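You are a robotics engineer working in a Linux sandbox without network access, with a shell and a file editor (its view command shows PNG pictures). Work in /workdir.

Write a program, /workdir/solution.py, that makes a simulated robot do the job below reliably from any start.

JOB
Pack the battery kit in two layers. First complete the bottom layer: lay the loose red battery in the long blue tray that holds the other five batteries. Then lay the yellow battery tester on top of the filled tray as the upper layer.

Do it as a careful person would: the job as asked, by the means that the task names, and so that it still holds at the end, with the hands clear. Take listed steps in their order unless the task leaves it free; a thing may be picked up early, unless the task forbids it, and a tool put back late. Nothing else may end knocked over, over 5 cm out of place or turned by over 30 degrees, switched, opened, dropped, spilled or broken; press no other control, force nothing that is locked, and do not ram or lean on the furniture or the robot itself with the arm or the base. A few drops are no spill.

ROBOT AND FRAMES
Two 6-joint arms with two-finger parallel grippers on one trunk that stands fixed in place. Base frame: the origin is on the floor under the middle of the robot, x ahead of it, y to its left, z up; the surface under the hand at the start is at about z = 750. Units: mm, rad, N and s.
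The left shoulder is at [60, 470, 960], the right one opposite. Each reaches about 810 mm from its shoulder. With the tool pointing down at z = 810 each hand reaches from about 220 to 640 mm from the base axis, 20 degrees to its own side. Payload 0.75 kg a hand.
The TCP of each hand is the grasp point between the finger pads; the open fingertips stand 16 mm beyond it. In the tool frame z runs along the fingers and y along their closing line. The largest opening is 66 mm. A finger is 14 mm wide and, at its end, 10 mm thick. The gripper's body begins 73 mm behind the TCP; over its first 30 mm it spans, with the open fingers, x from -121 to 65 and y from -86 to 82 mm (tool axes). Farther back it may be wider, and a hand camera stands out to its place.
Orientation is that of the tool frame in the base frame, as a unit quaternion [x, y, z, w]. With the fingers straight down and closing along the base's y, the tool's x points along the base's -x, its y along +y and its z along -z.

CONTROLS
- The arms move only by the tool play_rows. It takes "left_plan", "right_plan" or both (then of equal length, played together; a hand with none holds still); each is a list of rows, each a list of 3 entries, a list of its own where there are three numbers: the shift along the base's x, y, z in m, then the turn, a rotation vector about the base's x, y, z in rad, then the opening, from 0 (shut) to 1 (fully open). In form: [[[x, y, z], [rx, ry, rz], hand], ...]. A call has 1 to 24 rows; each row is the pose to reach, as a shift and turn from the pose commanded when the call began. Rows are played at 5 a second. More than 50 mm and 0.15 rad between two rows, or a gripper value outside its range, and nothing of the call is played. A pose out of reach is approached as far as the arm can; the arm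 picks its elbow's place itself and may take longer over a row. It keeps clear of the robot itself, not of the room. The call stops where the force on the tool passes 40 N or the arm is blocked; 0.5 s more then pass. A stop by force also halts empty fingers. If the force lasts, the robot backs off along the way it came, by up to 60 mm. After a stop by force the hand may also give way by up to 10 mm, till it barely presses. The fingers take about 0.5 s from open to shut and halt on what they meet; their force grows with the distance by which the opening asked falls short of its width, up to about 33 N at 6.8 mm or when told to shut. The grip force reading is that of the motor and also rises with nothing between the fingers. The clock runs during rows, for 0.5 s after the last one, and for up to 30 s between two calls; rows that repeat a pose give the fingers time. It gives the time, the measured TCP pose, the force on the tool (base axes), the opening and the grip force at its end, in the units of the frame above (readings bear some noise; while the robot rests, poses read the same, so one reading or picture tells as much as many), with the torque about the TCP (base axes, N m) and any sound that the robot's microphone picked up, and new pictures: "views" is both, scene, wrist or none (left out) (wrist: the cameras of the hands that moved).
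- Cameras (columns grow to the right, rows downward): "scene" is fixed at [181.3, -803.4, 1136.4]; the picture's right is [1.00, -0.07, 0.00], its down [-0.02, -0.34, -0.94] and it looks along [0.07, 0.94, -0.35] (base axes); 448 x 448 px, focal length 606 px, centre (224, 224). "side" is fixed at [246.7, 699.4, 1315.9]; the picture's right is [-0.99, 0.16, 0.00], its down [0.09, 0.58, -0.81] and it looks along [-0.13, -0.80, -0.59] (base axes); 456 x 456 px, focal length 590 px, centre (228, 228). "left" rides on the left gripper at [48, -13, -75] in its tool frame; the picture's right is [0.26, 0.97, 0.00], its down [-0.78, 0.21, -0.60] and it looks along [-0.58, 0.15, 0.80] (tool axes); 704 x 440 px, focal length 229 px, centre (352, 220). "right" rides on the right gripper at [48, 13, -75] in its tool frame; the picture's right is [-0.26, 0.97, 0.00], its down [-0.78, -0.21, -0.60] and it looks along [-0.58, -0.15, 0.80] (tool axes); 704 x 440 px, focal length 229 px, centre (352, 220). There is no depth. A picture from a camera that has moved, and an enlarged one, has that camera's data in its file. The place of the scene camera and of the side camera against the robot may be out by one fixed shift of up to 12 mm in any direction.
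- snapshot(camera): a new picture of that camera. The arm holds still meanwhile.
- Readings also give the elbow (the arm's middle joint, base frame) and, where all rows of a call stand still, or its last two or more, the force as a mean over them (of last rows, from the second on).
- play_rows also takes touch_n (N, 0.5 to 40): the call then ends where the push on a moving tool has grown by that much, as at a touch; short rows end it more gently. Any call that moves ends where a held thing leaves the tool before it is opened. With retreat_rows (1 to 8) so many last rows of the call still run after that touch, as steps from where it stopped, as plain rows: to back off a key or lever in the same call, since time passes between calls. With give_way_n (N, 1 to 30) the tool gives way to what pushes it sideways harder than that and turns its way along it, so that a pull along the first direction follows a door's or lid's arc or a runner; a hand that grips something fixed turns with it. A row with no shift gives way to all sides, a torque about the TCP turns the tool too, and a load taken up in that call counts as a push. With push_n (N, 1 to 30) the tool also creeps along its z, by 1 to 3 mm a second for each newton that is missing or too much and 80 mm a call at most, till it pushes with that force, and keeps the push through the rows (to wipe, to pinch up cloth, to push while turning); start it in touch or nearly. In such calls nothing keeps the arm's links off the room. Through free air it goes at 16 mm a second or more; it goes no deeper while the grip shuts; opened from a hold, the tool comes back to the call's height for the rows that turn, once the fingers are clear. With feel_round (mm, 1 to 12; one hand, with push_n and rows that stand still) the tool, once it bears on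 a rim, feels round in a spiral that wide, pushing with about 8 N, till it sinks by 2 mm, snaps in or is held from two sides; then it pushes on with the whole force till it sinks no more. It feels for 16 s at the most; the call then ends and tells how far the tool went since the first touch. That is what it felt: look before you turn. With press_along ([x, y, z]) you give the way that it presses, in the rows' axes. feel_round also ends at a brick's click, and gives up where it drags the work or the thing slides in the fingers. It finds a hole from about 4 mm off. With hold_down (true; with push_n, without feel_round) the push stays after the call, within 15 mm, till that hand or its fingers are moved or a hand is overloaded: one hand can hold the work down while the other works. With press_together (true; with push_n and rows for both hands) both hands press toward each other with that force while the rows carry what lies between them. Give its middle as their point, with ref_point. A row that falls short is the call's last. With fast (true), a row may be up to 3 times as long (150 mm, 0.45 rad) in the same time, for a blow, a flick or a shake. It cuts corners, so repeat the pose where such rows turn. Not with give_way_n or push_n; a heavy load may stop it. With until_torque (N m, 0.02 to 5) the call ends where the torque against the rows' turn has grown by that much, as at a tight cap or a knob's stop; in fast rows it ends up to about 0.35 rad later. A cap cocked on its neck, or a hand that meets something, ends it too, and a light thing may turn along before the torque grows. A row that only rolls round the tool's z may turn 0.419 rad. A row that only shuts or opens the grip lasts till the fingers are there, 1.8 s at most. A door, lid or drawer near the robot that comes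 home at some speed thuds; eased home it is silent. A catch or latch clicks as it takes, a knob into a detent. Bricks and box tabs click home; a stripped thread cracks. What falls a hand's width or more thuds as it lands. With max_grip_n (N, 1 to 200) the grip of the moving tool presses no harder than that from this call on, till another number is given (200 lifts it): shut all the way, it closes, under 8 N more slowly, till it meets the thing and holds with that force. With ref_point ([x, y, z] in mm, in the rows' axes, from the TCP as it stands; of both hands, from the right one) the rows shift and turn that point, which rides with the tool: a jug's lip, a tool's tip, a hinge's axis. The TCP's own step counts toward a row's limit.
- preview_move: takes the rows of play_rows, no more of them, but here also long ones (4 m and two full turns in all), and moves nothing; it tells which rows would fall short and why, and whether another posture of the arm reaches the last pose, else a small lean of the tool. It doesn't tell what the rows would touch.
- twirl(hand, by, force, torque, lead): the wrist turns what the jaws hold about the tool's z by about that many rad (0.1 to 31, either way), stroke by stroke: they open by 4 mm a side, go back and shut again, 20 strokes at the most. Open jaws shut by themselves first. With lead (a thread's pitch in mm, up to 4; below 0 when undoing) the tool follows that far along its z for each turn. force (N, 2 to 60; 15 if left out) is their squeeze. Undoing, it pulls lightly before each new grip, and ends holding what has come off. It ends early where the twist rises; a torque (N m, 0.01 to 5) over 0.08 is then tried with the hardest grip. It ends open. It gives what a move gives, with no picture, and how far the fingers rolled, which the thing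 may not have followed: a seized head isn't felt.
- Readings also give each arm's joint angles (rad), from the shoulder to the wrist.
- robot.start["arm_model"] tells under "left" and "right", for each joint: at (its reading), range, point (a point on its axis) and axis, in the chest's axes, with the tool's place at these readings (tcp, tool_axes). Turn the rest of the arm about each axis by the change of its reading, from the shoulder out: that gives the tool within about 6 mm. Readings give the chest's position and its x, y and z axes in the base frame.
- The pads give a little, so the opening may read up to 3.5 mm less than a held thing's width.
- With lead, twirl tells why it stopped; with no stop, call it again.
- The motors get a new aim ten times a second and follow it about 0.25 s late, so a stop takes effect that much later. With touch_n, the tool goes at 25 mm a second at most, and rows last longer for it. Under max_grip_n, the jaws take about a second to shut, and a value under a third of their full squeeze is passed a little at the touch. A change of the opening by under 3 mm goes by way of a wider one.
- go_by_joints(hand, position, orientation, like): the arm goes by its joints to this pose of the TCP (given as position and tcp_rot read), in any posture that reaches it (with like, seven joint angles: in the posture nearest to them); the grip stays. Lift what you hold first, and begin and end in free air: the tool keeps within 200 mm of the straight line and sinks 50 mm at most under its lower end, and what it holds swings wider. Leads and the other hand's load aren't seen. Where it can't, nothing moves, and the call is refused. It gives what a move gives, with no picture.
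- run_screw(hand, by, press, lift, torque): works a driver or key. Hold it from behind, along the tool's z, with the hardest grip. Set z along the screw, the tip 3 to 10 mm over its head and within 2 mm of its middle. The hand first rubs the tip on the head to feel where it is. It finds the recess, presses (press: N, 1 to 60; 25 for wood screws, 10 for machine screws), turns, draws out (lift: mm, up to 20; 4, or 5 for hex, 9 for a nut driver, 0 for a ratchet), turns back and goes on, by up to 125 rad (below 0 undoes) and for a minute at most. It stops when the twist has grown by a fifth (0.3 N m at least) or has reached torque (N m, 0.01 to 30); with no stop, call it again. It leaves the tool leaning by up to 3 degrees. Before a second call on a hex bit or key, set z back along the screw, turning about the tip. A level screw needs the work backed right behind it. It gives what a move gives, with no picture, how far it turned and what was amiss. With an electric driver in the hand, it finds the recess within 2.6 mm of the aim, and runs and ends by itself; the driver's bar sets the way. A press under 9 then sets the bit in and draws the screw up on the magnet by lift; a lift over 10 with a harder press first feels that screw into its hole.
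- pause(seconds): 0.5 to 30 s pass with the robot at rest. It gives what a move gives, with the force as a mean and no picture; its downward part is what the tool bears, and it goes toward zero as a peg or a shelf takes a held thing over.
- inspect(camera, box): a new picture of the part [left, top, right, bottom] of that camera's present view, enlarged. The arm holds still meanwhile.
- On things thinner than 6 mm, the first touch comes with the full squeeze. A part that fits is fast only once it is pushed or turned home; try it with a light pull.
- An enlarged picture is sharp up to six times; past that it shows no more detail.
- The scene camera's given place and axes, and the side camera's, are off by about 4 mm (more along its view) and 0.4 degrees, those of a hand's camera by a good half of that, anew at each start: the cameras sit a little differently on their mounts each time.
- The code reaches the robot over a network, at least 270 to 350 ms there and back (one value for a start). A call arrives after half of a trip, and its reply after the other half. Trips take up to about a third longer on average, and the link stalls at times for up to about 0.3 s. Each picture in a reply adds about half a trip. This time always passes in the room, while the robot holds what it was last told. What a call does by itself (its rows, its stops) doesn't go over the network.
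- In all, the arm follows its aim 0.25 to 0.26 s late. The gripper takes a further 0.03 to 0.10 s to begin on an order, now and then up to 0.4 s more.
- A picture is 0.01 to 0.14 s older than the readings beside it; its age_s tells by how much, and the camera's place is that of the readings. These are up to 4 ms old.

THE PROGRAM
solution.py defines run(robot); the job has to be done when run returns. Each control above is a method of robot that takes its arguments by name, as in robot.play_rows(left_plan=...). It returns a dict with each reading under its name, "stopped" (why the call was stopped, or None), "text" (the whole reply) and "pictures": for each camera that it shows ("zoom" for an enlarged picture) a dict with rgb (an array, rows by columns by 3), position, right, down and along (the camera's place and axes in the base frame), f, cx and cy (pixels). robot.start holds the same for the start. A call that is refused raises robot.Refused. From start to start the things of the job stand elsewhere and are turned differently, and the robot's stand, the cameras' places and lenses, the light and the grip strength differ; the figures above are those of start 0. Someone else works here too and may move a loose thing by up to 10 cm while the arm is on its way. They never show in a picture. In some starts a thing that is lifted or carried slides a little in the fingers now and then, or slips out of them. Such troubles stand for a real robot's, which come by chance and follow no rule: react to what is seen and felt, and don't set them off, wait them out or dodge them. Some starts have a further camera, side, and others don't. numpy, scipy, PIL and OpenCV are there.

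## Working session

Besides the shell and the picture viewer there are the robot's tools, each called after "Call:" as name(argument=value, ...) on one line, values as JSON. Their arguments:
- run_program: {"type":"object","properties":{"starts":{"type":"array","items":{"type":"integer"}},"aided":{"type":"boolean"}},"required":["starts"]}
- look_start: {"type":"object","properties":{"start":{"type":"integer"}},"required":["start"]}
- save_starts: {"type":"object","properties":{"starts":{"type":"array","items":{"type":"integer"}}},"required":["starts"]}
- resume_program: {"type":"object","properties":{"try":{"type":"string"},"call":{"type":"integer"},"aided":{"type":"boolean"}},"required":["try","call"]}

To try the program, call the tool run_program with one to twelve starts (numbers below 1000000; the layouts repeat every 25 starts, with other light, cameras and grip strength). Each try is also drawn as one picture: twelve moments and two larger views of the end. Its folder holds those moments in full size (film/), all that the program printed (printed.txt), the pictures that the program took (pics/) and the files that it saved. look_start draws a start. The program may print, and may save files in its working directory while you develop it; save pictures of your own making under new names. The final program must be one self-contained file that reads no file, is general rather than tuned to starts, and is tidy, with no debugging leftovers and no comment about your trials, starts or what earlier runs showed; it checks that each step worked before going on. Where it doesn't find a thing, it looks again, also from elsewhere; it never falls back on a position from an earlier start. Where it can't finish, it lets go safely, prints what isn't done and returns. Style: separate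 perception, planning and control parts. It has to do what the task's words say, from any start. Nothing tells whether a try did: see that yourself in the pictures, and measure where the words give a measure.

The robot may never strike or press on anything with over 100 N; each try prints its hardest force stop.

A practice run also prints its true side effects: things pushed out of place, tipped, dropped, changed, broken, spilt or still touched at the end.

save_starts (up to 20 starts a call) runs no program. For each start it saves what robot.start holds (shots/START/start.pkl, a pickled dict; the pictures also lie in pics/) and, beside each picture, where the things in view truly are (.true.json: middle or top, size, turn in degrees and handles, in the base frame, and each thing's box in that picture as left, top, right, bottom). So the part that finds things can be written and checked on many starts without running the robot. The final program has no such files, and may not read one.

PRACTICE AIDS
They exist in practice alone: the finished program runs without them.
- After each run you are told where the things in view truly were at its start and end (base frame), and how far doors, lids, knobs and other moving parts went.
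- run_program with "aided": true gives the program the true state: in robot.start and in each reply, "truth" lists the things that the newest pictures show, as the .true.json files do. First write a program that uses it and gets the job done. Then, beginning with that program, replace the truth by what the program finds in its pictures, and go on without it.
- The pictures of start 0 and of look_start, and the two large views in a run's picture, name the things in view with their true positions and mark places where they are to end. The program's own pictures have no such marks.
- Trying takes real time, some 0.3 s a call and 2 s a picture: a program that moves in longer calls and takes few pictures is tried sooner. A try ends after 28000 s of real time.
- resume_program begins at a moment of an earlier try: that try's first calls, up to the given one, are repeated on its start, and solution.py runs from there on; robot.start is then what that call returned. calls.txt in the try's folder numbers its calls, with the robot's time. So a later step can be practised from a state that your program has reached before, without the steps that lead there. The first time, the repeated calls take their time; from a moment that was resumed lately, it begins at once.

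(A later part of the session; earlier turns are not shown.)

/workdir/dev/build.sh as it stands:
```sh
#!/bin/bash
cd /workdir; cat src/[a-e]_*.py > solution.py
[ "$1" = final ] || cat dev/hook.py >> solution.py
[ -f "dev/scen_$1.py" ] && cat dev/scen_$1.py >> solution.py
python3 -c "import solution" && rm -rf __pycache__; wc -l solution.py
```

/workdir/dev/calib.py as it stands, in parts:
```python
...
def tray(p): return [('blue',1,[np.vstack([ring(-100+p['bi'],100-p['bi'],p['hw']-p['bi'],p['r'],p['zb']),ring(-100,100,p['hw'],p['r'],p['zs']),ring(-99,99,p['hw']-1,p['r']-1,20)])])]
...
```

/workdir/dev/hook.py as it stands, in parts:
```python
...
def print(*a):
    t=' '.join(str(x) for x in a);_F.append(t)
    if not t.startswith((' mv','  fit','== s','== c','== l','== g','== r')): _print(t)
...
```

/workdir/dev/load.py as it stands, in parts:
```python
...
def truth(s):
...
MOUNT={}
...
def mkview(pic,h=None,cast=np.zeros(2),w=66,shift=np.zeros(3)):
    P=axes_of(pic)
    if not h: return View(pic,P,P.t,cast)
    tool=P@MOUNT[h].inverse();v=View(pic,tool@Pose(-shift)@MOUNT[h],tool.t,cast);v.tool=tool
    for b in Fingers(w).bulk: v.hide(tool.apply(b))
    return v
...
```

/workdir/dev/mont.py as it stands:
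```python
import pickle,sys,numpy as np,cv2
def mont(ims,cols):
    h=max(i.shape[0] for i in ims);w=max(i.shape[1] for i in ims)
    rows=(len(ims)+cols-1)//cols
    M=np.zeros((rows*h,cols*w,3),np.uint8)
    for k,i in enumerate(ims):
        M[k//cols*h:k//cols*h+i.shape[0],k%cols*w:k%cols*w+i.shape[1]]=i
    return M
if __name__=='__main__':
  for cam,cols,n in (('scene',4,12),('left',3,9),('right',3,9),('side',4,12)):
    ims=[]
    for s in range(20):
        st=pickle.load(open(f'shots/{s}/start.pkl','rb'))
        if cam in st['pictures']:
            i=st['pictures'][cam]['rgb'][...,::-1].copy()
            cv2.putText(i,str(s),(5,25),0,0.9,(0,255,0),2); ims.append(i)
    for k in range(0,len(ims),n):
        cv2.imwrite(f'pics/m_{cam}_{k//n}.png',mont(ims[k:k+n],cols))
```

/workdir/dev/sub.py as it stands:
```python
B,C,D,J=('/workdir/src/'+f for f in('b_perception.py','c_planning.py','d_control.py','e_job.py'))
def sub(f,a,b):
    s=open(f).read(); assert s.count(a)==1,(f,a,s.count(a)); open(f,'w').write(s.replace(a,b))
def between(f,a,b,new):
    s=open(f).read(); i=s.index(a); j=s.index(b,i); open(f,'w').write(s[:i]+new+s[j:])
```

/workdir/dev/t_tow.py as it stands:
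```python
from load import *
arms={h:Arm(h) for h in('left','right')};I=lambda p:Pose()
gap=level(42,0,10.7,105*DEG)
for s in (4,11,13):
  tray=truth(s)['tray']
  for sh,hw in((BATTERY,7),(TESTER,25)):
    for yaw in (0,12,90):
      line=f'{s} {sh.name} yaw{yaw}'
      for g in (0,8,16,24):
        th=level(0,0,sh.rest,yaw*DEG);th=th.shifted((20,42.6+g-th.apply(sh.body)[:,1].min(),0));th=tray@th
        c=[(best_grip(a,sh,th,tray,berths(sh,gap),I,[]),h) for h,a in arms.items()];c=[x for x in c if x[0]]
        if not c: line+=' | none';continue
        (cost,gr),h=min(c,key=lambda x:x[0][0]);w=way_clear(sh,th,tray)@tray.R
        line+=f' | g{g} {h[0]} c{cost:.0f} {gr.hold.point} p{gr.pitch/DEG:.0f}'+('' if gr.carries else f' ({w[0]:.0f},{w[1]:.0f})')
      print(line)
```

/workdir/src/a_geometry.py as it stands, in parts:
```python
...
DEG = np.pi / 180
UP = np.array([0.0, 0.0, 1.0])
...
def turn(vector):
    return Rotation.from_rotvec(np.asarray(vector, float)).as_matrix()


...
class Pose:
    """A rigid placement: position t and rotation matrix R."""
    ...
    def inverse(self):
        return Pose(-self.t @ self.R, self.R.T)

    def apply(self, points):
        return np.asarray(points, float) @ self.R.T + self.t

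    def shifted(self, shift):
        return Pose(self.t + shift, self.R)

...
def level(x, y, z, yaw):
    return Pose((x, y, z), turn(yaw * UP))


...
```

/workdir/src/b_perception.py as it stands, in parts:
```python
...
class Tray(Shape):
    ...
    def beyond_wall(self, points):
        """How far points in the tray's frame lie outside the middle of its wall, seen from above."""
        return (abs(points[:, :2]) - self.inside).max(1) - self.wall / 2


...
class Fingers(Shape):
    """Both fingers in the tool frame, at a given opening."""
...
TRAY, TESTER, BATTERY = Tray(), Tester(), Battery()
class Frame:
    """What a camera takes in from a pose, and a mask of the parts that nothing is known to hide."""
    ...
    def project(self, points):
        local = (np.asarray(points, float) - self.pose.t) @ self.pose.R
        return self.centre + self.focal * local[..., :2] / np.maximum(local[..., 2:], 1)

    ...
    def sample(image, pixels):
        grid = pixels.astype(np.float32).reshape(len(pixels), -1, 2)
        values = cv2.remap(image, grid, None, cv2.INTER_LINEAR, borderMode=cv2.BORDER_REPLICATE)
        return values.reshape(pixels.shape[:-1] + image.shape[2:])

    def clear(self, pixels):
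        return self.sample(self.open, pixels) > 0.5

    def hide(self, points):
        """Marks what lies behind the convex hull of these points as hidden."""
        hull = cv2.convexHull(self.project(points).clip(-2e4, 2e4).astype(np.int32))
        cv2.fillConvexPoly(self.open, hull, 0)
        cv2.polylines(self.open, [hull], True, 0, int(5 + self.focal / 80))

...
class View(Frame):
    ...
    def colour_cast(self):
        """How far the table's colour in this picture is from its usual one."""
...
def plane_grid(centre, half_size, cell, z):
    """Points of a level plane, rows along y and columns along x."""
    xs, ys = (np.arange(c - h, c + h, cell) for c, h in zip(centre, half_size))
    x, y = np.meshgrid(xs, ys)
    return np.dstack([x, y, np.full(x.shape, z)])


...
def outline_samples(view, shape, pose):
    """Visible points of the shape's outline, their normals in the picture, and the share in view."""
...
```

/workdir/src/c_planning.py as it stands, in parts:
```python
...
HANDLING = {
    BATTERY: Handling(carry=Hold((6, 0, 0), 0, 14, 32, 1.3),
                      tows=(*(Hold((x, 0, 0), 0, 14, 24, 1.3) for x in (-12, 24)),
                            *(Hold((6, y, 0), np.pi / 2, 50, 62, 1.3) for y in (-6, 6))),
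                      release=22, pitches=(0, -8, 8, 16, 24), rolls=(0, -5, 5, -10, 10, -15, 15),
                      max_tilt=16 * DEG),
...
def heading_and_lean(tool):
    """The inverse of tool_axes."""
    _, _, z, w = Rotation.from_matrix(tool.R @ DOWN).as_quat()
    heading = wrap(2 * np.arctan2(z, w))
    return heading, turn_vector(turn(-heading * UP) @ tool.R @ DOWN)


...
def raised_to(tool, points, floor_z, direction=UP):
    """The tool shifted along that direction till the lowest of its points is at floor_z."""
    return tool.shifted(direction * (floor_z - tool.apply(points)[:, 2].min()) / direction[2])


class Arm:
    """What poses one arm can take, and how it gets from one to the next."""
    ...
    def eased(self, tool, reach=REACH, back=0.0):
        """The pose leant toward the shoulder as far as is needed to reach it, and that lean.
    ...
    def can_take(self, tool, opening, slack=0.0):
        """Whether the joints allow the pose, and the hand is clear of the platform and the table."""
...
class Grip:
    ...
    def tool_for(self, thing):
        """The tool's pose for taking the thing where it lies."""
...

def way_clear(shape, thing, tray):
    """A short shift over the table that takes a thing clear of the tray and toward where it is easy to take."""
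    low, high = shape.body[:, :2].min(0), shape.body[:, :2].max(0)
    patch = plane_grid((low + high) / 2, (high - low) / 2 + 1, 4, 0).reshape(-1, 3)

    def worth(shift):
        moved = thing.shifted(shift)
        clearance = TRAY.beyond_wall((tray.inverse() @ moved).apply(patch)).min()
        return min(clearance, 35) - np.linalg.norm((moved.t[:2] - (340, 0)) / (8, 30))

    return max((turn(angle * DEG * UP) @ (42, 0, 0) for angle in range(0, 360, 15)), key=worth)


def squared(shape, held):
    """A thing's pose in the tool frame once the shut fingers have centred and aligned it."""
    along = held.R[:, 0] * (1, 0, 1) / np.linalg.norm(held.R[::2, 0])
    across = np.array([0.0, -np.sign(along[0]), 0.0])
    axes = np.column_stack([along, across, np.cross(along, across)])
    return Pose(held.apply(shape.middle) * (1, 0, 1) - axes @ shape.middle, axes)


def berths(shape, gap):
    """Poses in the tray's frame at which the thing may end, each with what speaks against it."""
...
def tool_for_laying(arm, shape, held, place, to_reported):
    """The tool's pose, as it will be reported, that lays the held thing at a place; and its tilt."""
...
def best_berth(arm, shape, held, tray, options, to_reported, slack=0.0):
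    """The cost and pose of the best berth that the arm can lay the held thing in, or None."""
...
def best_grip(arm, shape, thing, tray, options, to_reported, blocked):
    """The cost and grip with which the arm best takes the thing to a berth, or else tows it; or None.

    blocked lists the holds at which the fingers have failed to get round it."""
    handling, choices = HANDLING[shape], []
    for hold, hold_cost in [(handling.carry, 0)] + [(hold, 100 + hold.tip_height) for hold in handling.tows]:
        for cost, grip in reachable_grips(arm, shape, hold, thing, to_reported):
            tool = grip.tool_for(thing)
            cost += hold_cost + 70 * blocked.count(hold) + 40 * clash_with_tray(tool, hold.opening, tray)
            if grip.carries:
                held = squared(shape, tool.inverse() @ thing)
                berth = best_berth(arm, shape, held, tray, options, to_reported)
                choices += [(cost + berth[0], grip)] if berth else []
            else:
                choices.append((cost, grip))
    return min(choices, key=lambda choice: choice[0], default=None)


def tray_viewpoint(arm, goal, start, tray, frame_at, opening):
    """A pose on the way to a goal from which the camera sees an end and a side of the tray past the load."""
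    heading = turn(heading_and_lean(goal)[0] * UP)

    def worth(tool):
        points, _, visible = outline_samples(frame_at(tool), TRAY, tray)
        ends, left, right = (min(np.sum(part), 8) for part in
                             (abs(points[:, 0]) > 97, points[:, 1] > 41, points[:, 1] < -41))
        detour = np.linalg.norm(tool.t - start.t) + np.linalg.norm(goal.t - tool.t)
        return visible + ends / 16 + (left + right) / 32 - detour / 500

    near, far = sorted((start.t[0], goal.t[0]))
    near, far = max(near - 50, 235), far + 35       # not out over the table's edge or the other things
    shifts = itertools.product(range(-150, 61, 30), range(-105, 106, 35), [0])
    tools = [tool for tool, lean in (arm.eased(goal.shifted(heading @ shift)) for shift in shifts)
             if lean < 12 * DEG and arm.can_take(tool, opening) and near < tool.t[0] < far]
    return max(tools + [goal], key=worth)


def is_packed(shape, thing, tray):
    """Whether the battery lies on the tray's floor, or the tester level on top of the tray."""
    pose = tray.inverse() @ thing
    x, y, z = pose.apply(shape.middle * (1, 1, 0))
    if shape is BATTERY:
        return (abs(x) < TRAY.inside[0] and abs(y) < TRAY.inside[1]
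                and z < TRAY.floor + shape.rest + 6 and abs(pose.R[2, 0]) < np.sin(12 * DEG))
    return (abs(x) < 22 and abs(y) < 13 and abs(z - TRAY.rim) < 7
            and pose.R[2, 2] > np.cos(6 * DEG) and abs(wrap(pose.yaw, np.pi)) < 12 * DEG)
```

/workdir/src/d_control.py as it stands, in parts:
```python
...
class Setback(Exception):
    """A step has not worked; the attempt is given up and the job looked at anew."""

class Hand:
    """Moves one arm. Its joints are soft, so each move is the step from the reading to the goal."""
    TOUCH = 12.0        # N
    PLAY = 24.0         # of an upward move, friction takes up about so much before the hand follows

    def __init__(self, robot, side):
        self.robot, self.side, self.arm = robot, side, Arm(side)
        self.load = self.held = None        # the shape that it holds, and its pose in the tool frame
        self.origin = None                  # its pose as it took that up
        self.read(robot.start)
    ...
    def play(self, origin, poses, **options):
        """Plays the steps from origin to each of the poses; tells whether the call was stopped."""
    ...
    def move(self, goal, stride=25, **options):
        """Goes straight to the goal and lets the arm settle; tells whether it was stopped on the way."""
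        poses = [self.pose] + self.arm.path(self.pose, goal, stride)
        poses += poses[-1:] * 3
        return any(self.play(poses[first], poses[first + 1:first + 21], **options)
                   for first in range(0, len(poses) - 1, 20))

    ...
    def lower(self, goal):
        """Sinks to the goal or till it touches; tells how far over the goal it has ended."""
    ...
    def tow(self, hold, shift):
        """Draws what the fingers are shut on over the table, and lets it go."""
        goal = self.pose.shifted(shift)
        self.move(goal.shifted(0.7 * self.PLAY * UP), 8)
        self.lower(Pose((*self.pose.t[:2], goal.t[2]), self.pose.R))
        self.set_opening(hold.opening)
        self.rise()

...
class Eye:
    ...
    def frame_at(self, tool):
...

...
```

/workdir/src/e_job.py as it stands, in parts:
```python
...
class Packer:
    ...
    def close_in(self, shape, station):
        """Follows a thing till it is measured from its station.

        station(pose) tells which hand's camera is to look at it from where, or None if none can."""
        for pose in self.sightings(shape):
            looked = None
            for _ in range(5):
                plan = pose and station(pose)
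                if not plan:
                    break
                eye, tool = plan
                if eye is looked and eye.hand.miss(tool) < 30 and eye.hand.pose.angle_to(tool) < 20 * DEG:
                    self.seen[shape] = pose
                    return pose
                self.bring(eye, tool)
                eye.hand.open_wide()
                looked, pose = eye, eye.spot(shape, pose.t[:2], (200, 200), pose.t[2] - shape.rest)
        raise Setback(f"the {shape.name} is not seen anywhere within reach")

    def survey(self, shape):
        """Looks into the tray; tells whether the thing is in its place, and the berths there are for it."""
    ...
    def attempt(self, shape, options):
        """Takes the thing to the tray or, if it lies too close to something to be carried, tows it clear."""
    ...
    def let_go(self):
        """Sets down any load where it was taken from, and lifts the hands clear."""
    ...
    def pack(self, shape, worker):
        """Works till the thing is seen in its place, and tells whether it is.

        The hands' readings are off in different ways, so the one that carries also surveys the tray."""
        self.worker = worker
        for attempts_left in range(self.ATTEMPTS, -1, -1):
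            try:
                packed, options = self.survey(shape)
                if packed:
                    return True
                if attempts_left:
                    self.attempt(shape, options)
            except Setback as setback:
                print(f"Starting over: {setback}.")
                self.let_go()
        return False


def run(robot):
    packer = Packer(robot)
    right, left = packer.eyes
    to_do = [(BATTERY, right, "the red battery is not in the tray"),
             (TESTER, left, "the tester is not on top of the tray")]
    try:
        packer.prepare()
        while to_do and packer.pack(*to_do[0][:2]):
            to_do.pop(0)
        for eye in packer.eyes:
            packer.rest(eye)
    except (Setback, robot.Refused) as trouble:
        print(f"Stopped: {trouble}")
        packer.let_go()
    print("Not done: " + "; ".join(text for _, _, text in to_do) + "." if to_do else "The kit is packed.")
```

View /workdir/runs/010_start14/film.png

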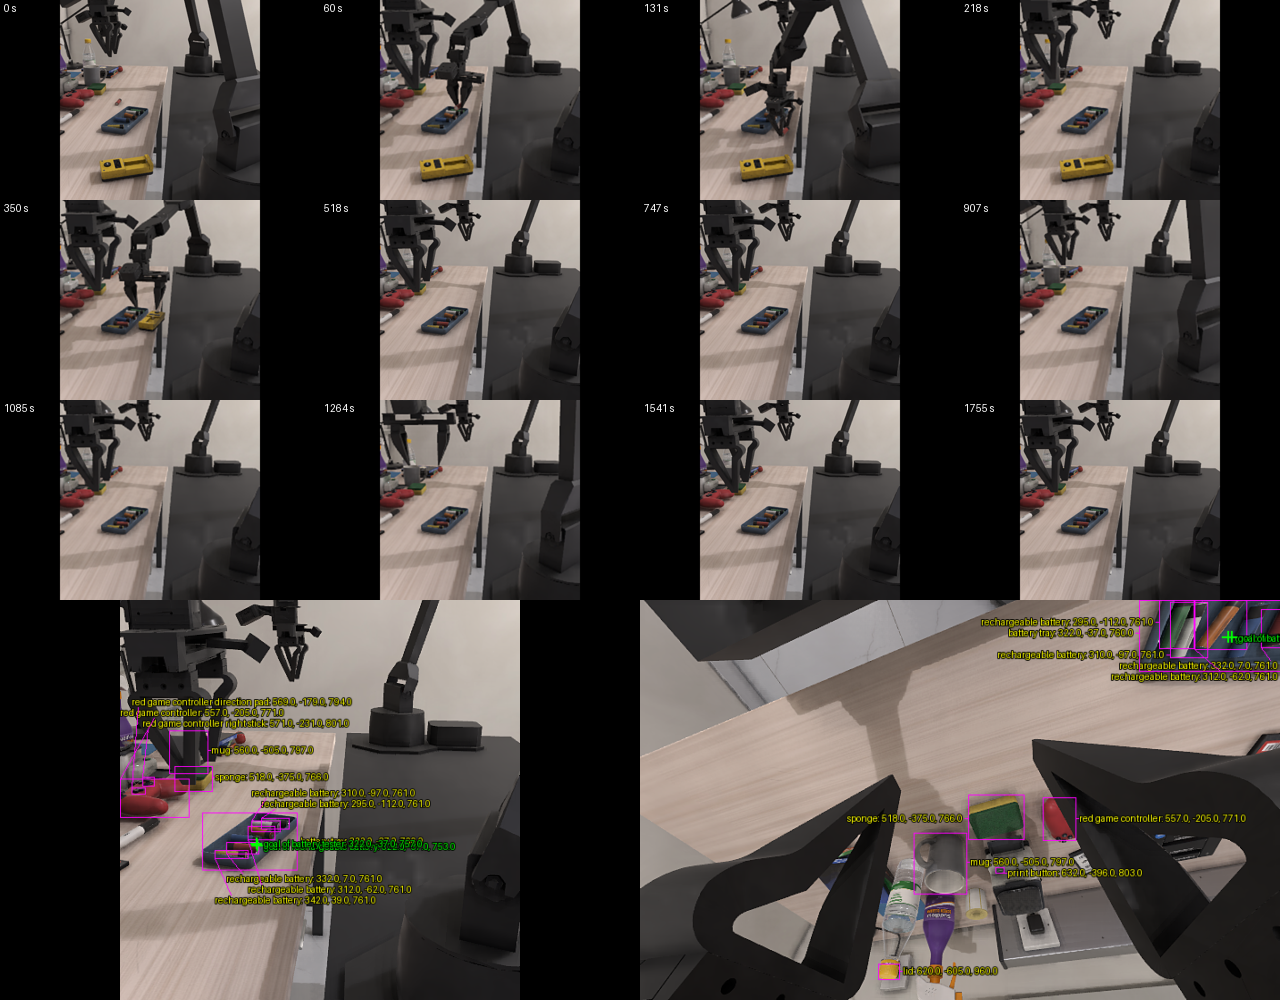

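```bash
cd /workdir/dev && cat > t_edge.py <<'E'
from load import *
ims=[]
for s in range(20):
    st=pickle.load(open(f'../shots/{s}/start.pkl','rb'));T=truth(s)
    cx=[t['centre'][0] for f in glob.glob(f'/workdir/shots/{s}/pics/*.true.json') for t in json.load(open(f))['things'] if t['name']=='red game controller' and 'centre' in t]
    out=[]
    for cam in ('scene','right','left'):
        h=None if cam=='scene' else cam
        v=mkview(st['pictures'][cam],h);v=mkview(st['pictures'][cam],h,v.colour_cast())
        g=plane_grid((260,0),(140,450),2,750);px=v.project(g);c=v.sample(v.chroma,px).sum(2);c[~v.clear(px)]=np.nan
        prof=np.nan_to_num(np.nanmedian(c,0),nan=.09)
        k=np.argmin(np.cumsum(np.clip(prof,0,.18)-.09));out.append(g[0,k,0]+1)
    e=out[0];tr=T['tray'].apply(TRAY.body)[:,0].min()
    print(s,'controller',cx[:1],'edge',out,'| over edge: tray centre %.0f corner %.0f tester %.0f battery %.0f'%(T['tray'].t[0]-e,tr-e,T['tester'].t[0]-e,T['battery'].t[0]-e))
E
python3 t_edge.py 2>&1 | grep -v Warn | grep -v nanmedian
```

```text
0 controller [] edge [np.int64(165), np.int64(121), np.int64(179)] | over edge: tray centre 144 corner 39 tester 84 battery 200
1 controller [557.0] edge [np.int64(229), np.int64(121), np.int64(197)] | over edge: tray centre 98 corner -3 tester 167 battery 78
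2 controller [557.0] edge [np.int64(121), np.int64(121), np.int64(121)] | over edge: tray centre 226 corner 121 tester 253 battery 144
3 controller [507.0] edge [np.int64(177), np.int64(121), np.int64(121)] | over edge: tray centre 163 corner 100 tester 76 battery 45
4 controller [557.0] edge [np.int64(121), np.int64(217), np.int64(225)] | over edge: tray centre 164 corner 98 tester 216 battery 207
5 controller [607.0] edge [np.int64(185), np.int64(289), np.int64(281)] | over edge: tray centre 172 corner 80 tester 205 battery 206
6 controller [] edge [np.int64(273), np.int64(121), np.int64(273)] | over edge: tray centre 114 corner 13 tester 195 battery 158
7 controller [] edge [np.int64(161), np.int64(121), np.int64(231)] | over edge: tray centre 269 corner 216 tester 220 battery 169
8 controller [] edge [np.int64(121), np.int64(121), np.int64(271)] | over edge: tray centre 307 corner 261 tester 227 battery 228
9 controller [557.0] edge [np.int64(213), np.int64(121), np.int64(223)] | over edge: tray centre 164 corner 121 tester 146 battery 54
10 controller [557.0] edge [np.int64(217), np.int64(199), np.int64(223)] | over edge: tray centre 168 corner 94 tester 77 battery 86
11 controller [607.0] edge [np.int64(267), np.int64(277), np.int64(253)] | over edge: tray centre 86 corner 30 tester 44 battery 138
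12 controller [607.0] edge [np.int64(281), np.int64(277), np.int64(267)] | over edge: tray centre 31 corner -19 tester 47 battery 65
13 controller [] edge [np.int64(257), np.int64(121), np.int64(261)] | over edge: tray centre 125 corner 76 tester 159 battery 228
14 controller [557.0] edge [np.int64(225), np.int64(237), np.int64(227)] | over edge: tray centre 97 corner 32 tester 43 battery 164
15 controller [] edge [np.int64(221), np.int64(217), np.int64(121)] | over edge: tray centre 82 corner 22 tester 187 battery 75
16 controller [] edge [np.int64(217), np.int64(215), np.int64(121)] | over edge: tray centre 192 corner 123 tester 216 battery 205
17 controller [] edge [np.int64(229), np.int64(223), np.int64(239)] | over edge: tray centre 88 corner -6 tester 96 battery 156
18 controller [507.0] edge [np.int64(161), np.int64(121), np.int64(121)] | over edge: tray centre 144 corner 39 tester 148 battery 61
19 controller [507.0] edge [np.int64(121), np.int64(121), np.int64(153)] | over edge: tray centre 214 corner 131 tester 128 battery 276
```

```bash
cd /workdir/dev && python3 - <<'E'
from sub import *
between(C,'def way_clear','def squared','''def way_clear(shape, thing, tray):
    """A shift over the table that leaves room for the fingers between a thing and the tray.

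    The table may end just short of either, so the thing goes no nearer to the robot than they are."""
    low, high = shape.body[:, :2].min(0), shape.body[:, :2].max(0)
    body = plane_grid((low + high) / 2, (high - low) / 2 + 1, 4, 0).reshape(-1, 3)
    fingers = plane_grid(shape.middle[:2], (14, HANDLING[shape].carry.opening / 2 + 18), 4, 0).reshape(-1, 3)

    def clearance(points, shift):
        return TRAY.beyond_wall((tray.inverse() @ thing.shifted(shift)).apply(points)).min()

    def worth(shift):
        on_the_way = min(clearance(body, share * shift) for share in np.linspace(0.1, 1, 10))
        pushes_tray = max(min(clearance(body, np.zeros(3)), 8) - on_the_way, 0)
        return (min(clearance(fingers, shift), 15) - 4 * pushes_tray
                - np.linalg.norm(shift) / 25 - abs(thing.t[0] + shift[0] - tray.t[0]) / 10)

    shifts = [turn(angle * DEG * UP) @ (length, 0, 0) for angle in range(0, 360, 5) for length in (40, 70, 100, 135)]
    return max((shift for shift in shifts if shift[0] > min(tray.t[0] - thing.t[0], 0) - 0.5), key=worth)


''')
sub(C,'''    handling, choices = HANDLING[shape], []
    for hold, hold_cost in [(handling.carry, 0)] + [(hold, 100 + hold.tip_height) for hold in handling.tows]:
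''','''    handling, choices = HANDLING[shape], []
    outside = TRAY.beyond_wall((tray.inverse() @ thing).apply([shape.middle]))[0] > 0
    for hold in (handling.carry, *(handling.tows if outside else ())):
''')
sub(C,'''            cost += hold_cost + 70 * blocked''','''            cost += 70 * blocked''')
sub(C,'choices.append((cost, grip))','choices.append((cost + 100 + hold.tip_height, grip))')
between(C,'def tray_viewpoint','def is_packed','''def tray_viewpoint(arm, goal, start, tray, frame_at, opening):
    """A pose on the way to a goal from which the camera sees an end and a side of the tray past the load.

    The load stays over the free table: the edge may be just short of its way, and other things beyond."""
    heading = turn(heading_and_lean(goal)[0] * UP)
    near, far = sorted((start.t[0], goal.t[0]))

    def worth(tool):
        points, _, visible = outline_samples(frame_at(tool), TRAY, tray)
        ends, left, right = (min(np.sum(part), 8) for part in
                             (abs(points[:, 0]) > 97, points[:, 1] > 41, points[:, 1] < -41))
        detour = np.linalg.norm(tool.t - start.t) + np.linalg.norm(goal.t - tool.t)
        return visible + ends / 16 + (left + right) / 32 - detour / 500 + min(tool.t[0] - near, 40) / 150

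    shifts = itertools.product(range(-150, 61, 30), range(-105, 106, 35), [0])
    tools = [tool for tool, lean in (arm.eased(goal.shifted(heading @ shift)) for shift in shifts)
             if lean < 12 * DEG and arm.can_take(tool, opening) and near < tool.t[0] < far + 40]
    return max(tools + [goal], key=worth)


''')
sub(D,'''        goal = self.pose.shifted(shift)
        self.move(goal.shifted(0.7 * self.PLAY * UP), 8)
        self.lower(Pose((*self.pose.t[:2], goal.t[2]), self.pose.R))
''','''        start = self.pose
        self.play(start, [start.shifted(share * self.PLAY * UP) for share in (0.3, 0.6, 0.8)])
        self.move(Pose((*(start.t + shift)[:2], self.pose.t[2]), self.pose.R), 8)
        self.lower(Pose((*self.pose.t[:2], start.t[2]), self.pose.R))
''')
sub(D,'''class Hand:
''','''class Lost(Setback):
    """No camera has found a thing where a hand can get at it."""


class Hand:
''')
sub(J,'raise Setback(f"the {shape.name} is not seen anywhere','raise Lost(f"the {shape.name} is not seen anywhere')
between(J,'        self.worker = worker\n        for attempts_left','def run(','''        self.worker, attempts_left = worker, self.ATTEMPTS
        while attempts_left >= 0:
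            try:
                packed, options = self.survey(shape)
                if packed:
                    return True
                if attempts_left:
                    self.attempt(shape, options)
            except Setback as setback:
                print(f"Starting over: {setback}.")
                self.let_go()
                attempts_left -= 4 * isinstance(setback, Lost)
            attempts_left -= 1
        return False


''')
E
cat > t_view.py <<'E'
from load import *
arms={h:Arm(h) for h in('left','right')};I=lambda p:Pose()
gap=level(42,0,10.7,105*DEG)
pic=dict(f=229,cx=352,cy=220,rgb=np.zeros((440,704,3)))
for s in range(20):
    T=truth(s);line=f'{s:2d}'
    for sh in(BATTERY,TESTER):
        opts=berths(sh,gap)
        c=[(best_grip(a,sh,T[sh.name],T['tray'],opts,I,[]),h) for h,a in arms.items()];c=[x for x in c if x[0]]
        (cost,g),h=min(c,key=lambda x:x[0][0]);a=arms[h];tool=g.tool_for(T[sh.name]);held=squared(sh,tool.inverse()@T[sh.name])
        _,b=best_berth(a,sh,held,T['tray'],opts,I);pl,tilt=tool_for_laying(a,sh,held,T['tray']@b,I)
        goal=a.eased(raised_to(pl,held.apply(sh.body),810))[0]
        def fa(t):
            f=Frame(pic,t@MOUNT[h],t.t)
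            for p in Fingers(sh.width).bulk: f.hide(t.apply(p))
            f.hide((t@held).apply(sh.body));return f
        v=tray_viewpoint(a,goal,tool.shifted(55*UP),T['tray'],fa,sh.width)
        P,_,vis=outline_samples(fa(v),TRAY,T['tray'])
        line+=f' | {h[0]} start {tool.t[:2].round()} view {v.t[:2].round()} goal {goal.t[:2].round()} vis {vis:.2f} e{np.sum(abs(P[:,0])>97)} s{np.sum(P[:,1]>41)},{np.sum(P[:,1]<-41)}'
    print(line)
E
python3 t_view.py; python3 t_tow.py | grep 'yaw0\|yaw12'
```

```text
 0 | r start [ 360. -300.] view [373. -20.] goal [347. -43.] vis 0.62 e48 s8,66 | l start [249. 235.] view [290.  47.] goal [309. -61.] vis 0.35 e33 s0,30
 1 | r start [ 309. -337.] view [382. -15.] goal [361. -43.] vis 0.62 e48 s8,66 | l start [394. 135.] view [405.  81.] goal [329. -66.] vis 0.32 e14 s1,12
 2 | r start [ 270. -252.] view [377.  23.] goal [386.  68.] vis 0.81 e56 s69,31 | l start [374. 198.] view [362. -56.] goal [347.  52.] vis 0.52 e33 s28,40
 3 | r start [ 224. -169.] view [ 359. -108.] goal [ 330. -144.] vis 0.76 e56 s22,68 | l start [257. 116.] view [288. -24.] goal [341. -99.] vis 0.29 e23 s26,0
 4 | r start [ 322. -266.] view [295.  37.] goal [295.  37.] vis 0.77 e46 s76,27 | l start [337. 215.] view [326. 141.] goal [285.  -3.] vis 0.50 e15 s24,15
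 5 | r start [ 383. -246.] view [382.  27.] goal [382.  27.] vis 0.77 e46 s76,27 | l start [390. 238.] view [425. 133.] goal [357.  -5.] vis 0.49 e13 s12,24
 6 | r start [ 433. -251.] view [465. -11.] goal [420. -21.] vis 0.59 e19 s47,52 | l start [468. 180.] view [459. 106.] goal [386. -43.] vis 0.33 e13 s3,14
 7 | r start [ 334. -268.] view [433. -55.] goal [433. -55.] vis 0.77 e46 s76,27 | l start [376. 200.] view [403. -20.] goal [432. -84.] vis 0.17 e22 s1,5
 8 | r start [ 347. -309.] view [ 440. -198.] goal [ 429. -165.] vis 0.62 e48 s8,66 | r start [343. 161.] view [ 360. -193.] goal [ 428. -130.] vis 0.29 e28 s19,5
 9 | r start [ 264. -305.] view [408. -54.] goal [379. -62.] vis 0.83 e54 s69,40 | l start [362. 240.] view [412.  -9.] goal [377. -99.] vis 0.21 e7 s19,0
10 | r start [ 297. -246.] view [369. -53.] goal [369. -53.] vis 0.71 e46 s69,22 | l start [294. 271.] view [415.  22.] goal [383. -88.] vis 0.26 e17 s22,0
11 | r start [ 410. -255.] view [ 388. -135.] goal [360. -71.] vis 0.58 e35 s31,48 | l start [311. 211.] view [329. 120.] goal [353. -28.] vis 0.33 e13 s8,11
12 | r start [ 349. -342.] view [ 340. -214.] goal [ 316. -148.] vis 0.58 e35 s31,48 | l start [330. 142.] view [339. -10.] goal [ 312. -103.] vis 0.17 e8 s0,14
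13 | r start [ 480. -195.] view [ 398. -114.] goal [385. -45.] vis 0.72 e57 s68,12 | l start [412. 179.] view [424.   6.] goal [382. -82.] vis 0.21 e7 s19,0
14 | r start [ 389. -226.] view [333.   4.] goal [333.   4.] vis 0.71 e46 s69,22 | l start [267. 265.] view [327. 118.] goal [322. -36.] vis 0.51 e13 s13,25
15 | r start [ 302. -216.] view [322.   1.] goal [294. -35.] vis 0.75 e56 s21,68 | l start [408. 140.] view [334. 153.] goal [303.   6.] vis 0.50 e15 s15,24
16 | r start [ 425. -279.] view [ 460. -132.] goal [422. -73.] vis 0.58 e35 s31,48 | l start [433. 277.] view [471. 116.] goal [408. -31.] vis 0.28 e23 s5,11
17 | r start [ 388. -326.] view [318.  55.] goal [289.  75.] vis 0.75 e55 s69,21 | l start [325. 221.] view [357. 157.] goal [317.  43.] vis 0.31 e17 s25,19
18 | r start [ 227. -199.] view [ 265. -104.] goal [ 265. -104.] vis 0.77 e47 s76,27 | l start [307. 265.] view [337.  27.] goal [302. -89.] vis 0.38 e27 s17,29
19 | r start [ 399. -263.] view [394. -14.] goal [356. -40.] vis 0.76 e40 s59,51 | l start [252. 184.] view [307.  15.] goal [337. -72.] vis 0.29 e23 s0,26
4 battery yaw0 | g0 l c162 (6, 6, 0) p-8 (100,2) | g8 l c102 (6, 6, 0) p-8 (100,2) | g16 l c102 (6, -6, 0) p-8 (135,-9) | g24 l c102 (6, -6, 0) p-8 (133,-21)
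4 battery yaw12 | g0 l c235 (6, 0, 0) p0 | g8 l c102 (6, 6, 0) p-8 (100,2) | g16 l c102 (6, 6, 0) p-8 (100,-7) | g24 l c73 (6, 0, 0) p0
4 tester yaw0 | g0 l c122 (26, 0, 24) p15 (135,2) | none | none | none
4 tester yaw12 | none | none | none | none
11 battery yaw0 | g0 r c104 (6, 6, 0) p8 (-4,40) | g8 r c102 (6, 6, 0) p0 (-24,32) | g16 r c102 (6, 6, 0) p8 (-31,25) | g24 r c57 (6, 0, 0) p0
11 battery yaw12 | g0 r c161 (6, 6, 0) p8 (-14,37) | g8 r c103 (6, 6, 0) p-8 (-26,30) | g16 r c102 (6, 6, 0) p8 (-33,22) | g24 r c1 (6, 0, 0) p8
11 tester yaw0 | g0 r c121 (26, 0, 24) p0 (-11,38) | g8 r c121 (26, 0, 24) p5 (-26,30) | g16 r c121 (26, 0, 24) p5 (-33,22) | g24 r c17 (0, 0, 14) p10
11 tester yaw12 | g0 r c121 (26, 0, 24) p5 (-26,30) | g8 r c106 (42, 0, 14) p5 (-33,22) | g16 r c2 (0, 0, 14) p15 | g24 l c2 (0, 0, 14) p25
13 battery yaw0 | g0 r c102 (6, 6, 0) p8 (100,7) | g8 r c102 (6, 6, 0) p0 (100,-2) | g16 r c102 (6, -6, 0) p0 (100,-2) | g24 l c31 (6, 0, 0) p0
13 battery yaw12 | g0 l c159 (6, 6, 0) p8 (100,7) | g8 r c101 (6, 6, 0) p0 (100,7) | g16 l c101 (24, 0, 0) p8 (100,-2) | g24 r c1 (6, 0, 0) p-8
13 tester yaw0 | g0 r c121 (26, 0, 24) p0 (135,9) | g8 r c121 (26, 0, 24) p0 (135,9) | g16 r c121 (26, 0, 24) p0 (135,-2) | g24 r c16 (0, 0, 14) p0
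13 tester yaw12 | g0 l c121 (26, 0, 24) p5 (100,7) | g8 l c106 (42, 0, 14) p0 (100,7) | g16 r c0 (0, 0, 14) p0 | g24 r c0 (0, 0, 14) p0
```

```bash
cd /workdir && dev/build.sh beside
```

```text
1373 solution.py
```

Call:
run_program(starts=[14,16,9])

```text
start 14: the program ran to its end; ended at 448 s after 226 calls; force stops 0; side effects: none; picture: runs/011_start14/film.png
truly, at the start (base frame, mm): rechargeable battery middle [389.0, -226.0, 757.0], turned 177.0 degrees; battery tray top [322.0, -37.0, 753.0], turned 75.0 degrees; battery tester middle [268.0, 266.0, 763.0], turned 111.0 degrees; battery tray middle [322.0, -37.0, 760.0], turned 75.0 degrees; rechargeable battery middle [310.0, -97.0, 761.0], turned 79.0 degrees; rechargeable battery middle [295.0, -112.0, 761.0], turned 77.0 degrees; rechargeable battery middle [312.0, -62.0, 761.0], turned 58.0 degrees; rechargeable battery middle [332.0, -27.0, 761.0], turned 81.0 degrees; red game controller direction pad middle [569.0, -179.0, 794.0], slid to -0.0 (shut 0.0, open 2.0); red game controller right stick middle [571.0, -231.0, 801.0], turned to 0.0 degrees (shut -22.0, open 22.0); rechargeable battery middle [343.0, 33.0, 761.0], turned 99.0 degrees; red game controller left stick middle [593.0, -153.0, 796.0], turned to 0.0 degrees (shut -22.0, open 22.0); red game controller middle [557.0, -205.0, 771.0], turned -90.0 degrees; marker pen middle [525.0, -40.0, 759.0], turned -102.0 degrees; clone button middle [610.0, -100.0, 811.0], slid to -0.0 (shut 0.0, open 2.0); battery tester button middle [307.0, 281.0, 778.0], slid to -0.0 (shut 0.0, open 2.0)
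truly, at the end (base frame, mm): rechargeable battery middle [331.0, 3.0, 761.0], turned -96.0 degrees; battery tray top [321.0, -40.0, 753.0], turned 75.0 degrees; battery tester middle [318.0, -38.0, 781.0], turned -14.0 degrees; battery tray middle [321.0, -40.0, 760.0], turned 75.0 degrees; sponge middle [518.0, -375.0, 766.0]; usb stick middle [498.0, 230.0, 754.0], turned -74.0 degrees; rechargeable battery middle [294.0, -114.0, 761.0], turned 77.0 degrees; battery tester button middle [308.0, -79.0, 795.0], slid to -0.0 (shut 0.0, open 2.0); rechargeable battery middle [308.0, -100.0, 761.0], turned 79.0 degrees; mug middle [560.0, -505.0, 797.0], turned -150.0 degrees; red game controller right stick middle [571.0, -231.0, 801.0], turned to 0.0 degrees (shut -22.0, open 22.0); rechargeable battery middle [311.0, -65.0, 761.0], turned 58.0 degrees; print button middle [632.0, -396.0, 803.0], slid to -0.0 (shut 0.0, open 2.0); lid middle [620.0, -605.0, 960.0], turned -90.0 degrees; red game controller direction pad middle [569.0, -179.0, 794.0], slid to -0.0 (shut 0.0, open 2.0); red game controller middle [557.0, -205.0, 771.0], turned -90.0 degrees
truly, parts that move: red game controller direction pad slides from 0 (shut) to 2 (open) mm: -0 at the start, -0 to -0 on the way, -0 at the end; red game controller right stick turns from -22 (shut) to 22 (open) degrees: 0 at the start, 0 to 0 on the way, 0 at the end; red game controller left stick turns from -22 (shut) to 22 (open) degrees: 0 at the start, 0 to 0 on the way, 0 at the end; clone button slides from 0 (shut) to 2 (open) mm: -0 at the start, -0 to -0 on the way, -0 at the end; battery tester button slides from 0 (shut) to 2 (open) mm: -0 at the start, -0 to -0 on the way, -0 at the end; print button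 slides from 0 (shut) to 2 (open) mm: -0 at the start, -0 to -0 on the way, -0 at the end; red game controller button 3 slides from 0 (shut) to 2 (open) mm: -0 at the start, -0 to -0 on the way, -0 at the end; red game controller button 2 slides from 0 (shut) to 2 (open) mm: -0 at the start, -0 to -0 on the way, -0 at the end
== packed battery False [23.8 54.4  5.9] -180 [-2.1 -0. ]
The battery is drawn clear first.
== tow ->  61.4
== packed battery True [44.1  1.  11. ] -80 [-0.9 -0. ]
Starting over: the tester is no longer seen where it was.
== packed tester False [25.  72.5  0.9] -177 [-0.  -0.1]
The tester is drawn clear first.
== tow ->  62.1
== packed tester True [ 1.1  3.  17.5] -179 [-0.5  0.2]
The kit is packed.

start 16: the program ran to its end; ended at 434 s after 225 calls; force stops 0; side effects: none; picture: runs/011_start16/film.png
truly, at the start (base frame, mm): rechargeable battery middle [425.0, -279.0, 757.0], turned -31.0 degrees; battery tray top [409.0, -33.0, 753.0], turned -72.0 degrees; battery tester middle [433.0, 275.0, 763.0], turned -175.0 degrees; battery tray middle [409.0, -33.0, 760.0], turned -72.0 degrees; rechargeable battery middle [390.0, 44.0, 761.0], turned -70.0 degrees; rechargeable battery middle [386.0, 24.0, 761.0], turned -68.0 degrees; rechargeable battery middle [404.0, -6.0, 761.0], turned -89.0 degrees; solid state drive middle [550.0, 135.0, 753.0], turned -104.0 degrees; battery tester button middle [430.0, 317.0, 778.0], slid to -0.0 (shut 0.0, open 2.0); rechargeable battery middle [406.0, -47.0, 761.0], turned -66.0 degrees; marker pen middle [525.0, 10.0, 759.0], turned -102.0 degrees; usb stick middle [498.0, 280.0, 754.0], turned -74.0 degrees; duplicator power switch middle [614.0, 51.0, 810.0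], turned to -9.0 degrees (shut -9.0, open 9.0); rechargeable battery middle [430.0, -103.0, 761.0], turned -48.0 degrees; battery charger middle [590.0, 280.0, 763.0], turned -96.0 degrees; clone button middle [610.0, -50.0, 811.0], slid to -0.0 (shut 0.0, open 2.0)
truly, at the end (base frame, mm): rechargeable battery middle [419.0, -74.0, 761.0], turned -73.0 degrees; battery tray top [409.0, -33.0, 753.0], turned -72.0 degrees; battery tester middle [404.0, -26.0, 781.0], turned -164.0 degrees; battery tray middle [409.0, -33.0, 760.0], turned -72.0 degrees; usb stick middle [498.0, 280.0, 754.0], turned -74.0 degrees; sponge middle [518.0, -325.0, 766.0]; mug middle [560.0, -455.0, 797.0], turned -150.0 degrees; lid middle [620.0, -555.0, 960.0], turned -90.0 degrees; battery charger middle [590.0, 280.0, 763.0], turned -96.0 degrees; rechargeable battery middle [432.0, -110.0, 761.0], turned -57.0 degrees; red game controller right stick middle [571.0, -181.0, 801.0], turned to 0.0 degrees (shut -22.0, open 22.0); print button middle [632.0, -346.0, 803.0], slid to -0.0 (shut 0.0, open 2.0); red game controller button 2 middle [591.0, -218.0, 789.0], slid to -0.0 (shut 0.0, open 2.0); water bottle middle [620.0, -555.0, 856.0], turned -90.0 degrees; red game controller button 1 middle [601.0, -207.0, 787.0], slid to -0.0 (shut 0.0, open 2.0); rechargeable battery middle [390.0, 44.0, 761.0], turned -70.0 degrees
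truly, parts that move: battery tester button slides from 0 (shut) to 2 (open) mm: -0 at the start, -0 to -0 on the way, -0 at the end; duplicator power switch turns from -9 (shut) to 9 (open) degrees: -9 at the start, -9 to -9 on the way, -9 at the end; clone button slides from 0 (shut) to 2 (open) mm: -0 at the start, -0 to -0 on the way, -0 at the end; red game controller right stick turns from -22 (shut) to 22 (open) degrees: 0 at the start, 0 to 0 on the way, 0 at the end; red game controller direction pad slides from 0 (shut) to 2 (open) mm: -0 at the start, -0 to -0 on the way, -0 at the end; red game controller left stick turns from -22 (shut) to 22 (open) degrees: 0 at the start, 0 to 0 on the way, 0 at the end; print button slides from 0 (shut) to 2 (open) mm: -0 at the start, -0 to -0 on the way, -0 at the end; red game controller button 2 slides from 0 (shut) to 2 (open) mm: -0 at the start, -0 to -0 on the way, -0 at the end
== packed battery False [38.6 53.6  5.8] 0 [ 2.7 -0. ]
The battery is drawn clear first.
== tow ->  61.5
== packed battery True [-41.1  -0.6  11.1] -90 [-1.  0.]
== packed tester False [26.  71.9  0.5] -3 [-0.  -0.1]
The tester is drawn clear first.
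== tow ->  62.1
== packed tester True [ 6.9  2.8 18.6] -2 [ 0.3 -0.1]
The kit is packed.

start 9: the program ran to its end; ended at 778 s after 390 calls; force stops 0; side effects: none; picture: runs/011_start9/film.png
truly, at the start (base frame, mm): rechargeable battery middle [263.0, -306.0, 757.0], turned 144.0 degrees; battery tray top [377.0, -104.0, 753.0], turned 90.0 degrees; battery tester middle [359.0, 236.0, 763.0], turned 146.0 degrees; battery tray middle [377.0, -104.0, 760.0], turned 90.0 degrees; rechargeable battery middle [371.0, -183.0, 761.0], turned 92.0 degrees; rechargeable battery middle [381.0, -165.0, 761.0], turned 94.0 degrees; red game controller right stick middle [571.0, -281.0, 801.0], turned to 0.0 degrees (shut -22.0, open 22.0); red game controller direction pad middle [569.0, -229.0, 794.0], slid to -0.0 (shut 0.0, open 2.0); rechargeable battery middle [374.0, -131.0, 761.0], turned 73.0 degrees; rechargeable battery middle [378.0, -31.0, 761.0], turned 114.0 degrees; red game controller middle [557.0, -255.0, 771.0], turned -90.0 degrees; red game controller button 2 middle [591.0, -318.0, 789.0], slid to -0.0 (shut 0.0, open 2.0); sponge middle [518.0, -425.0, 766.0]; red game controller left stick middle [593.0, -203.0, 796.0], turned to 0.0 degrees (shut -22.0, open 22.0); rechargeable battery middle [384.0, -92.0, 761.0], turned 96.0 degrees; clone button middle [610.0, -150.0, 811.0], slid to -0.0 (shut 0.0, open 2.0)
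truly, at the end (base frame, mm): rechargeable battery middle [378.0, -67.0, 761.0], turned 100.0 degrees; battery tray top [377.0, -104.0, 753.0], turned 90.0 degrees; battery tester middle [310.0, -78.0, 763.0], turned 180.0 degrees; battery tray middle [377.0, -104.0, 760.0], turned 90.0 degrees; rechargeable battery middle [370.0, -183.0, 761.0], turned 91.0 degrees; sponge middle [518.0, -425.0, 766.0]; rechargeable battery middle [381.0, -165.0, 761.0], turned 94.0 degrees; rechargeable battery middle [373.0, -131.0, 761.0], turned 73.0 degrees; red game controller right stick middle [571.0, -281.0, 801.0], turned to 0.0 degrees (shut -22.0, open 22.0); usb stick middle [498.0, 180.0, 754.0], turned -74.0 degrees; red game controller direction pad middle [569.0, -229.0, 794.0], slid to -0.0 (shut 0.0, open 2.0); rechargeable battery middle [384.0, -99.0, 761.0], turned 98.0 degrees; red game controller middle [557.0, -255.0, 771.0], turned -90.0 degrees; mug middle [560.0, -555.0, 797.0], turned -150.0 degrees; print button middle [632.0, -446.0, 803.0], slid to -0.0 (shut 0.0, open 2.0); red game controller left stick middle [593.0, -203.0, 796.0], turned to 0.0 degrees (shut -22.0, open 22.0)
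truly, parts that move: red game controller right stick turns from -22 (shut) to 22 (open) degrees: 0 at the start, 0 to 0 on the way, 0 at the end; red game controller direction pad slides from 0 (shut) to 2 (open) mm: -0 at the start, -0 to -0 on the way, -0 at the end; red game controller button 2 slides from 0 (shut) to 2 (open) mm: -0 at the start, -0 to -0 on the way, -0 at the end; red game controller left stick turns from -22 (shut) to 22 (open) degrees: 0 at the start, 0 to 0 on the way, 0 at the end; clone button slides from 0 (shut) to 2 (open) mm: -0 at the start, -0 to -0 on the way, -0 at the end; battery tester button slides from 0 (shut) to 2 (open) mm: -0 at the start, -0 to -0 on the way, -0 at the end; print button slides from 0 (shut) to 2 (open) mm: -0 at the start, -0 to -0 on the way, -0 at the end; duplicator power switch turns from -9 (shut) to 9 (open) degrees: -9 at the start, -9 to -9 on the way, -9 at the end
== packed battery False [20.9 50.8  6.4] -179 [ 0.5 -0. ]
The battery is drawn clear first.
== tow ->  62.4
== packed battery True [37.5 -1.3 11.7] 100 [ 0.6 -0.1]
== packed tester False [22.5 73.   0.8] 2 [ 0.9 -0.7]
Starting over: the fingers did not get round the tester.
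Starting over: the tray is not seen anywhere within reach.
Starting over: the tray is not seen anywhere within reach.
Starting over: the tray is not seen anywhere within reach.
Not done: the tester is not on top of the tray.
```

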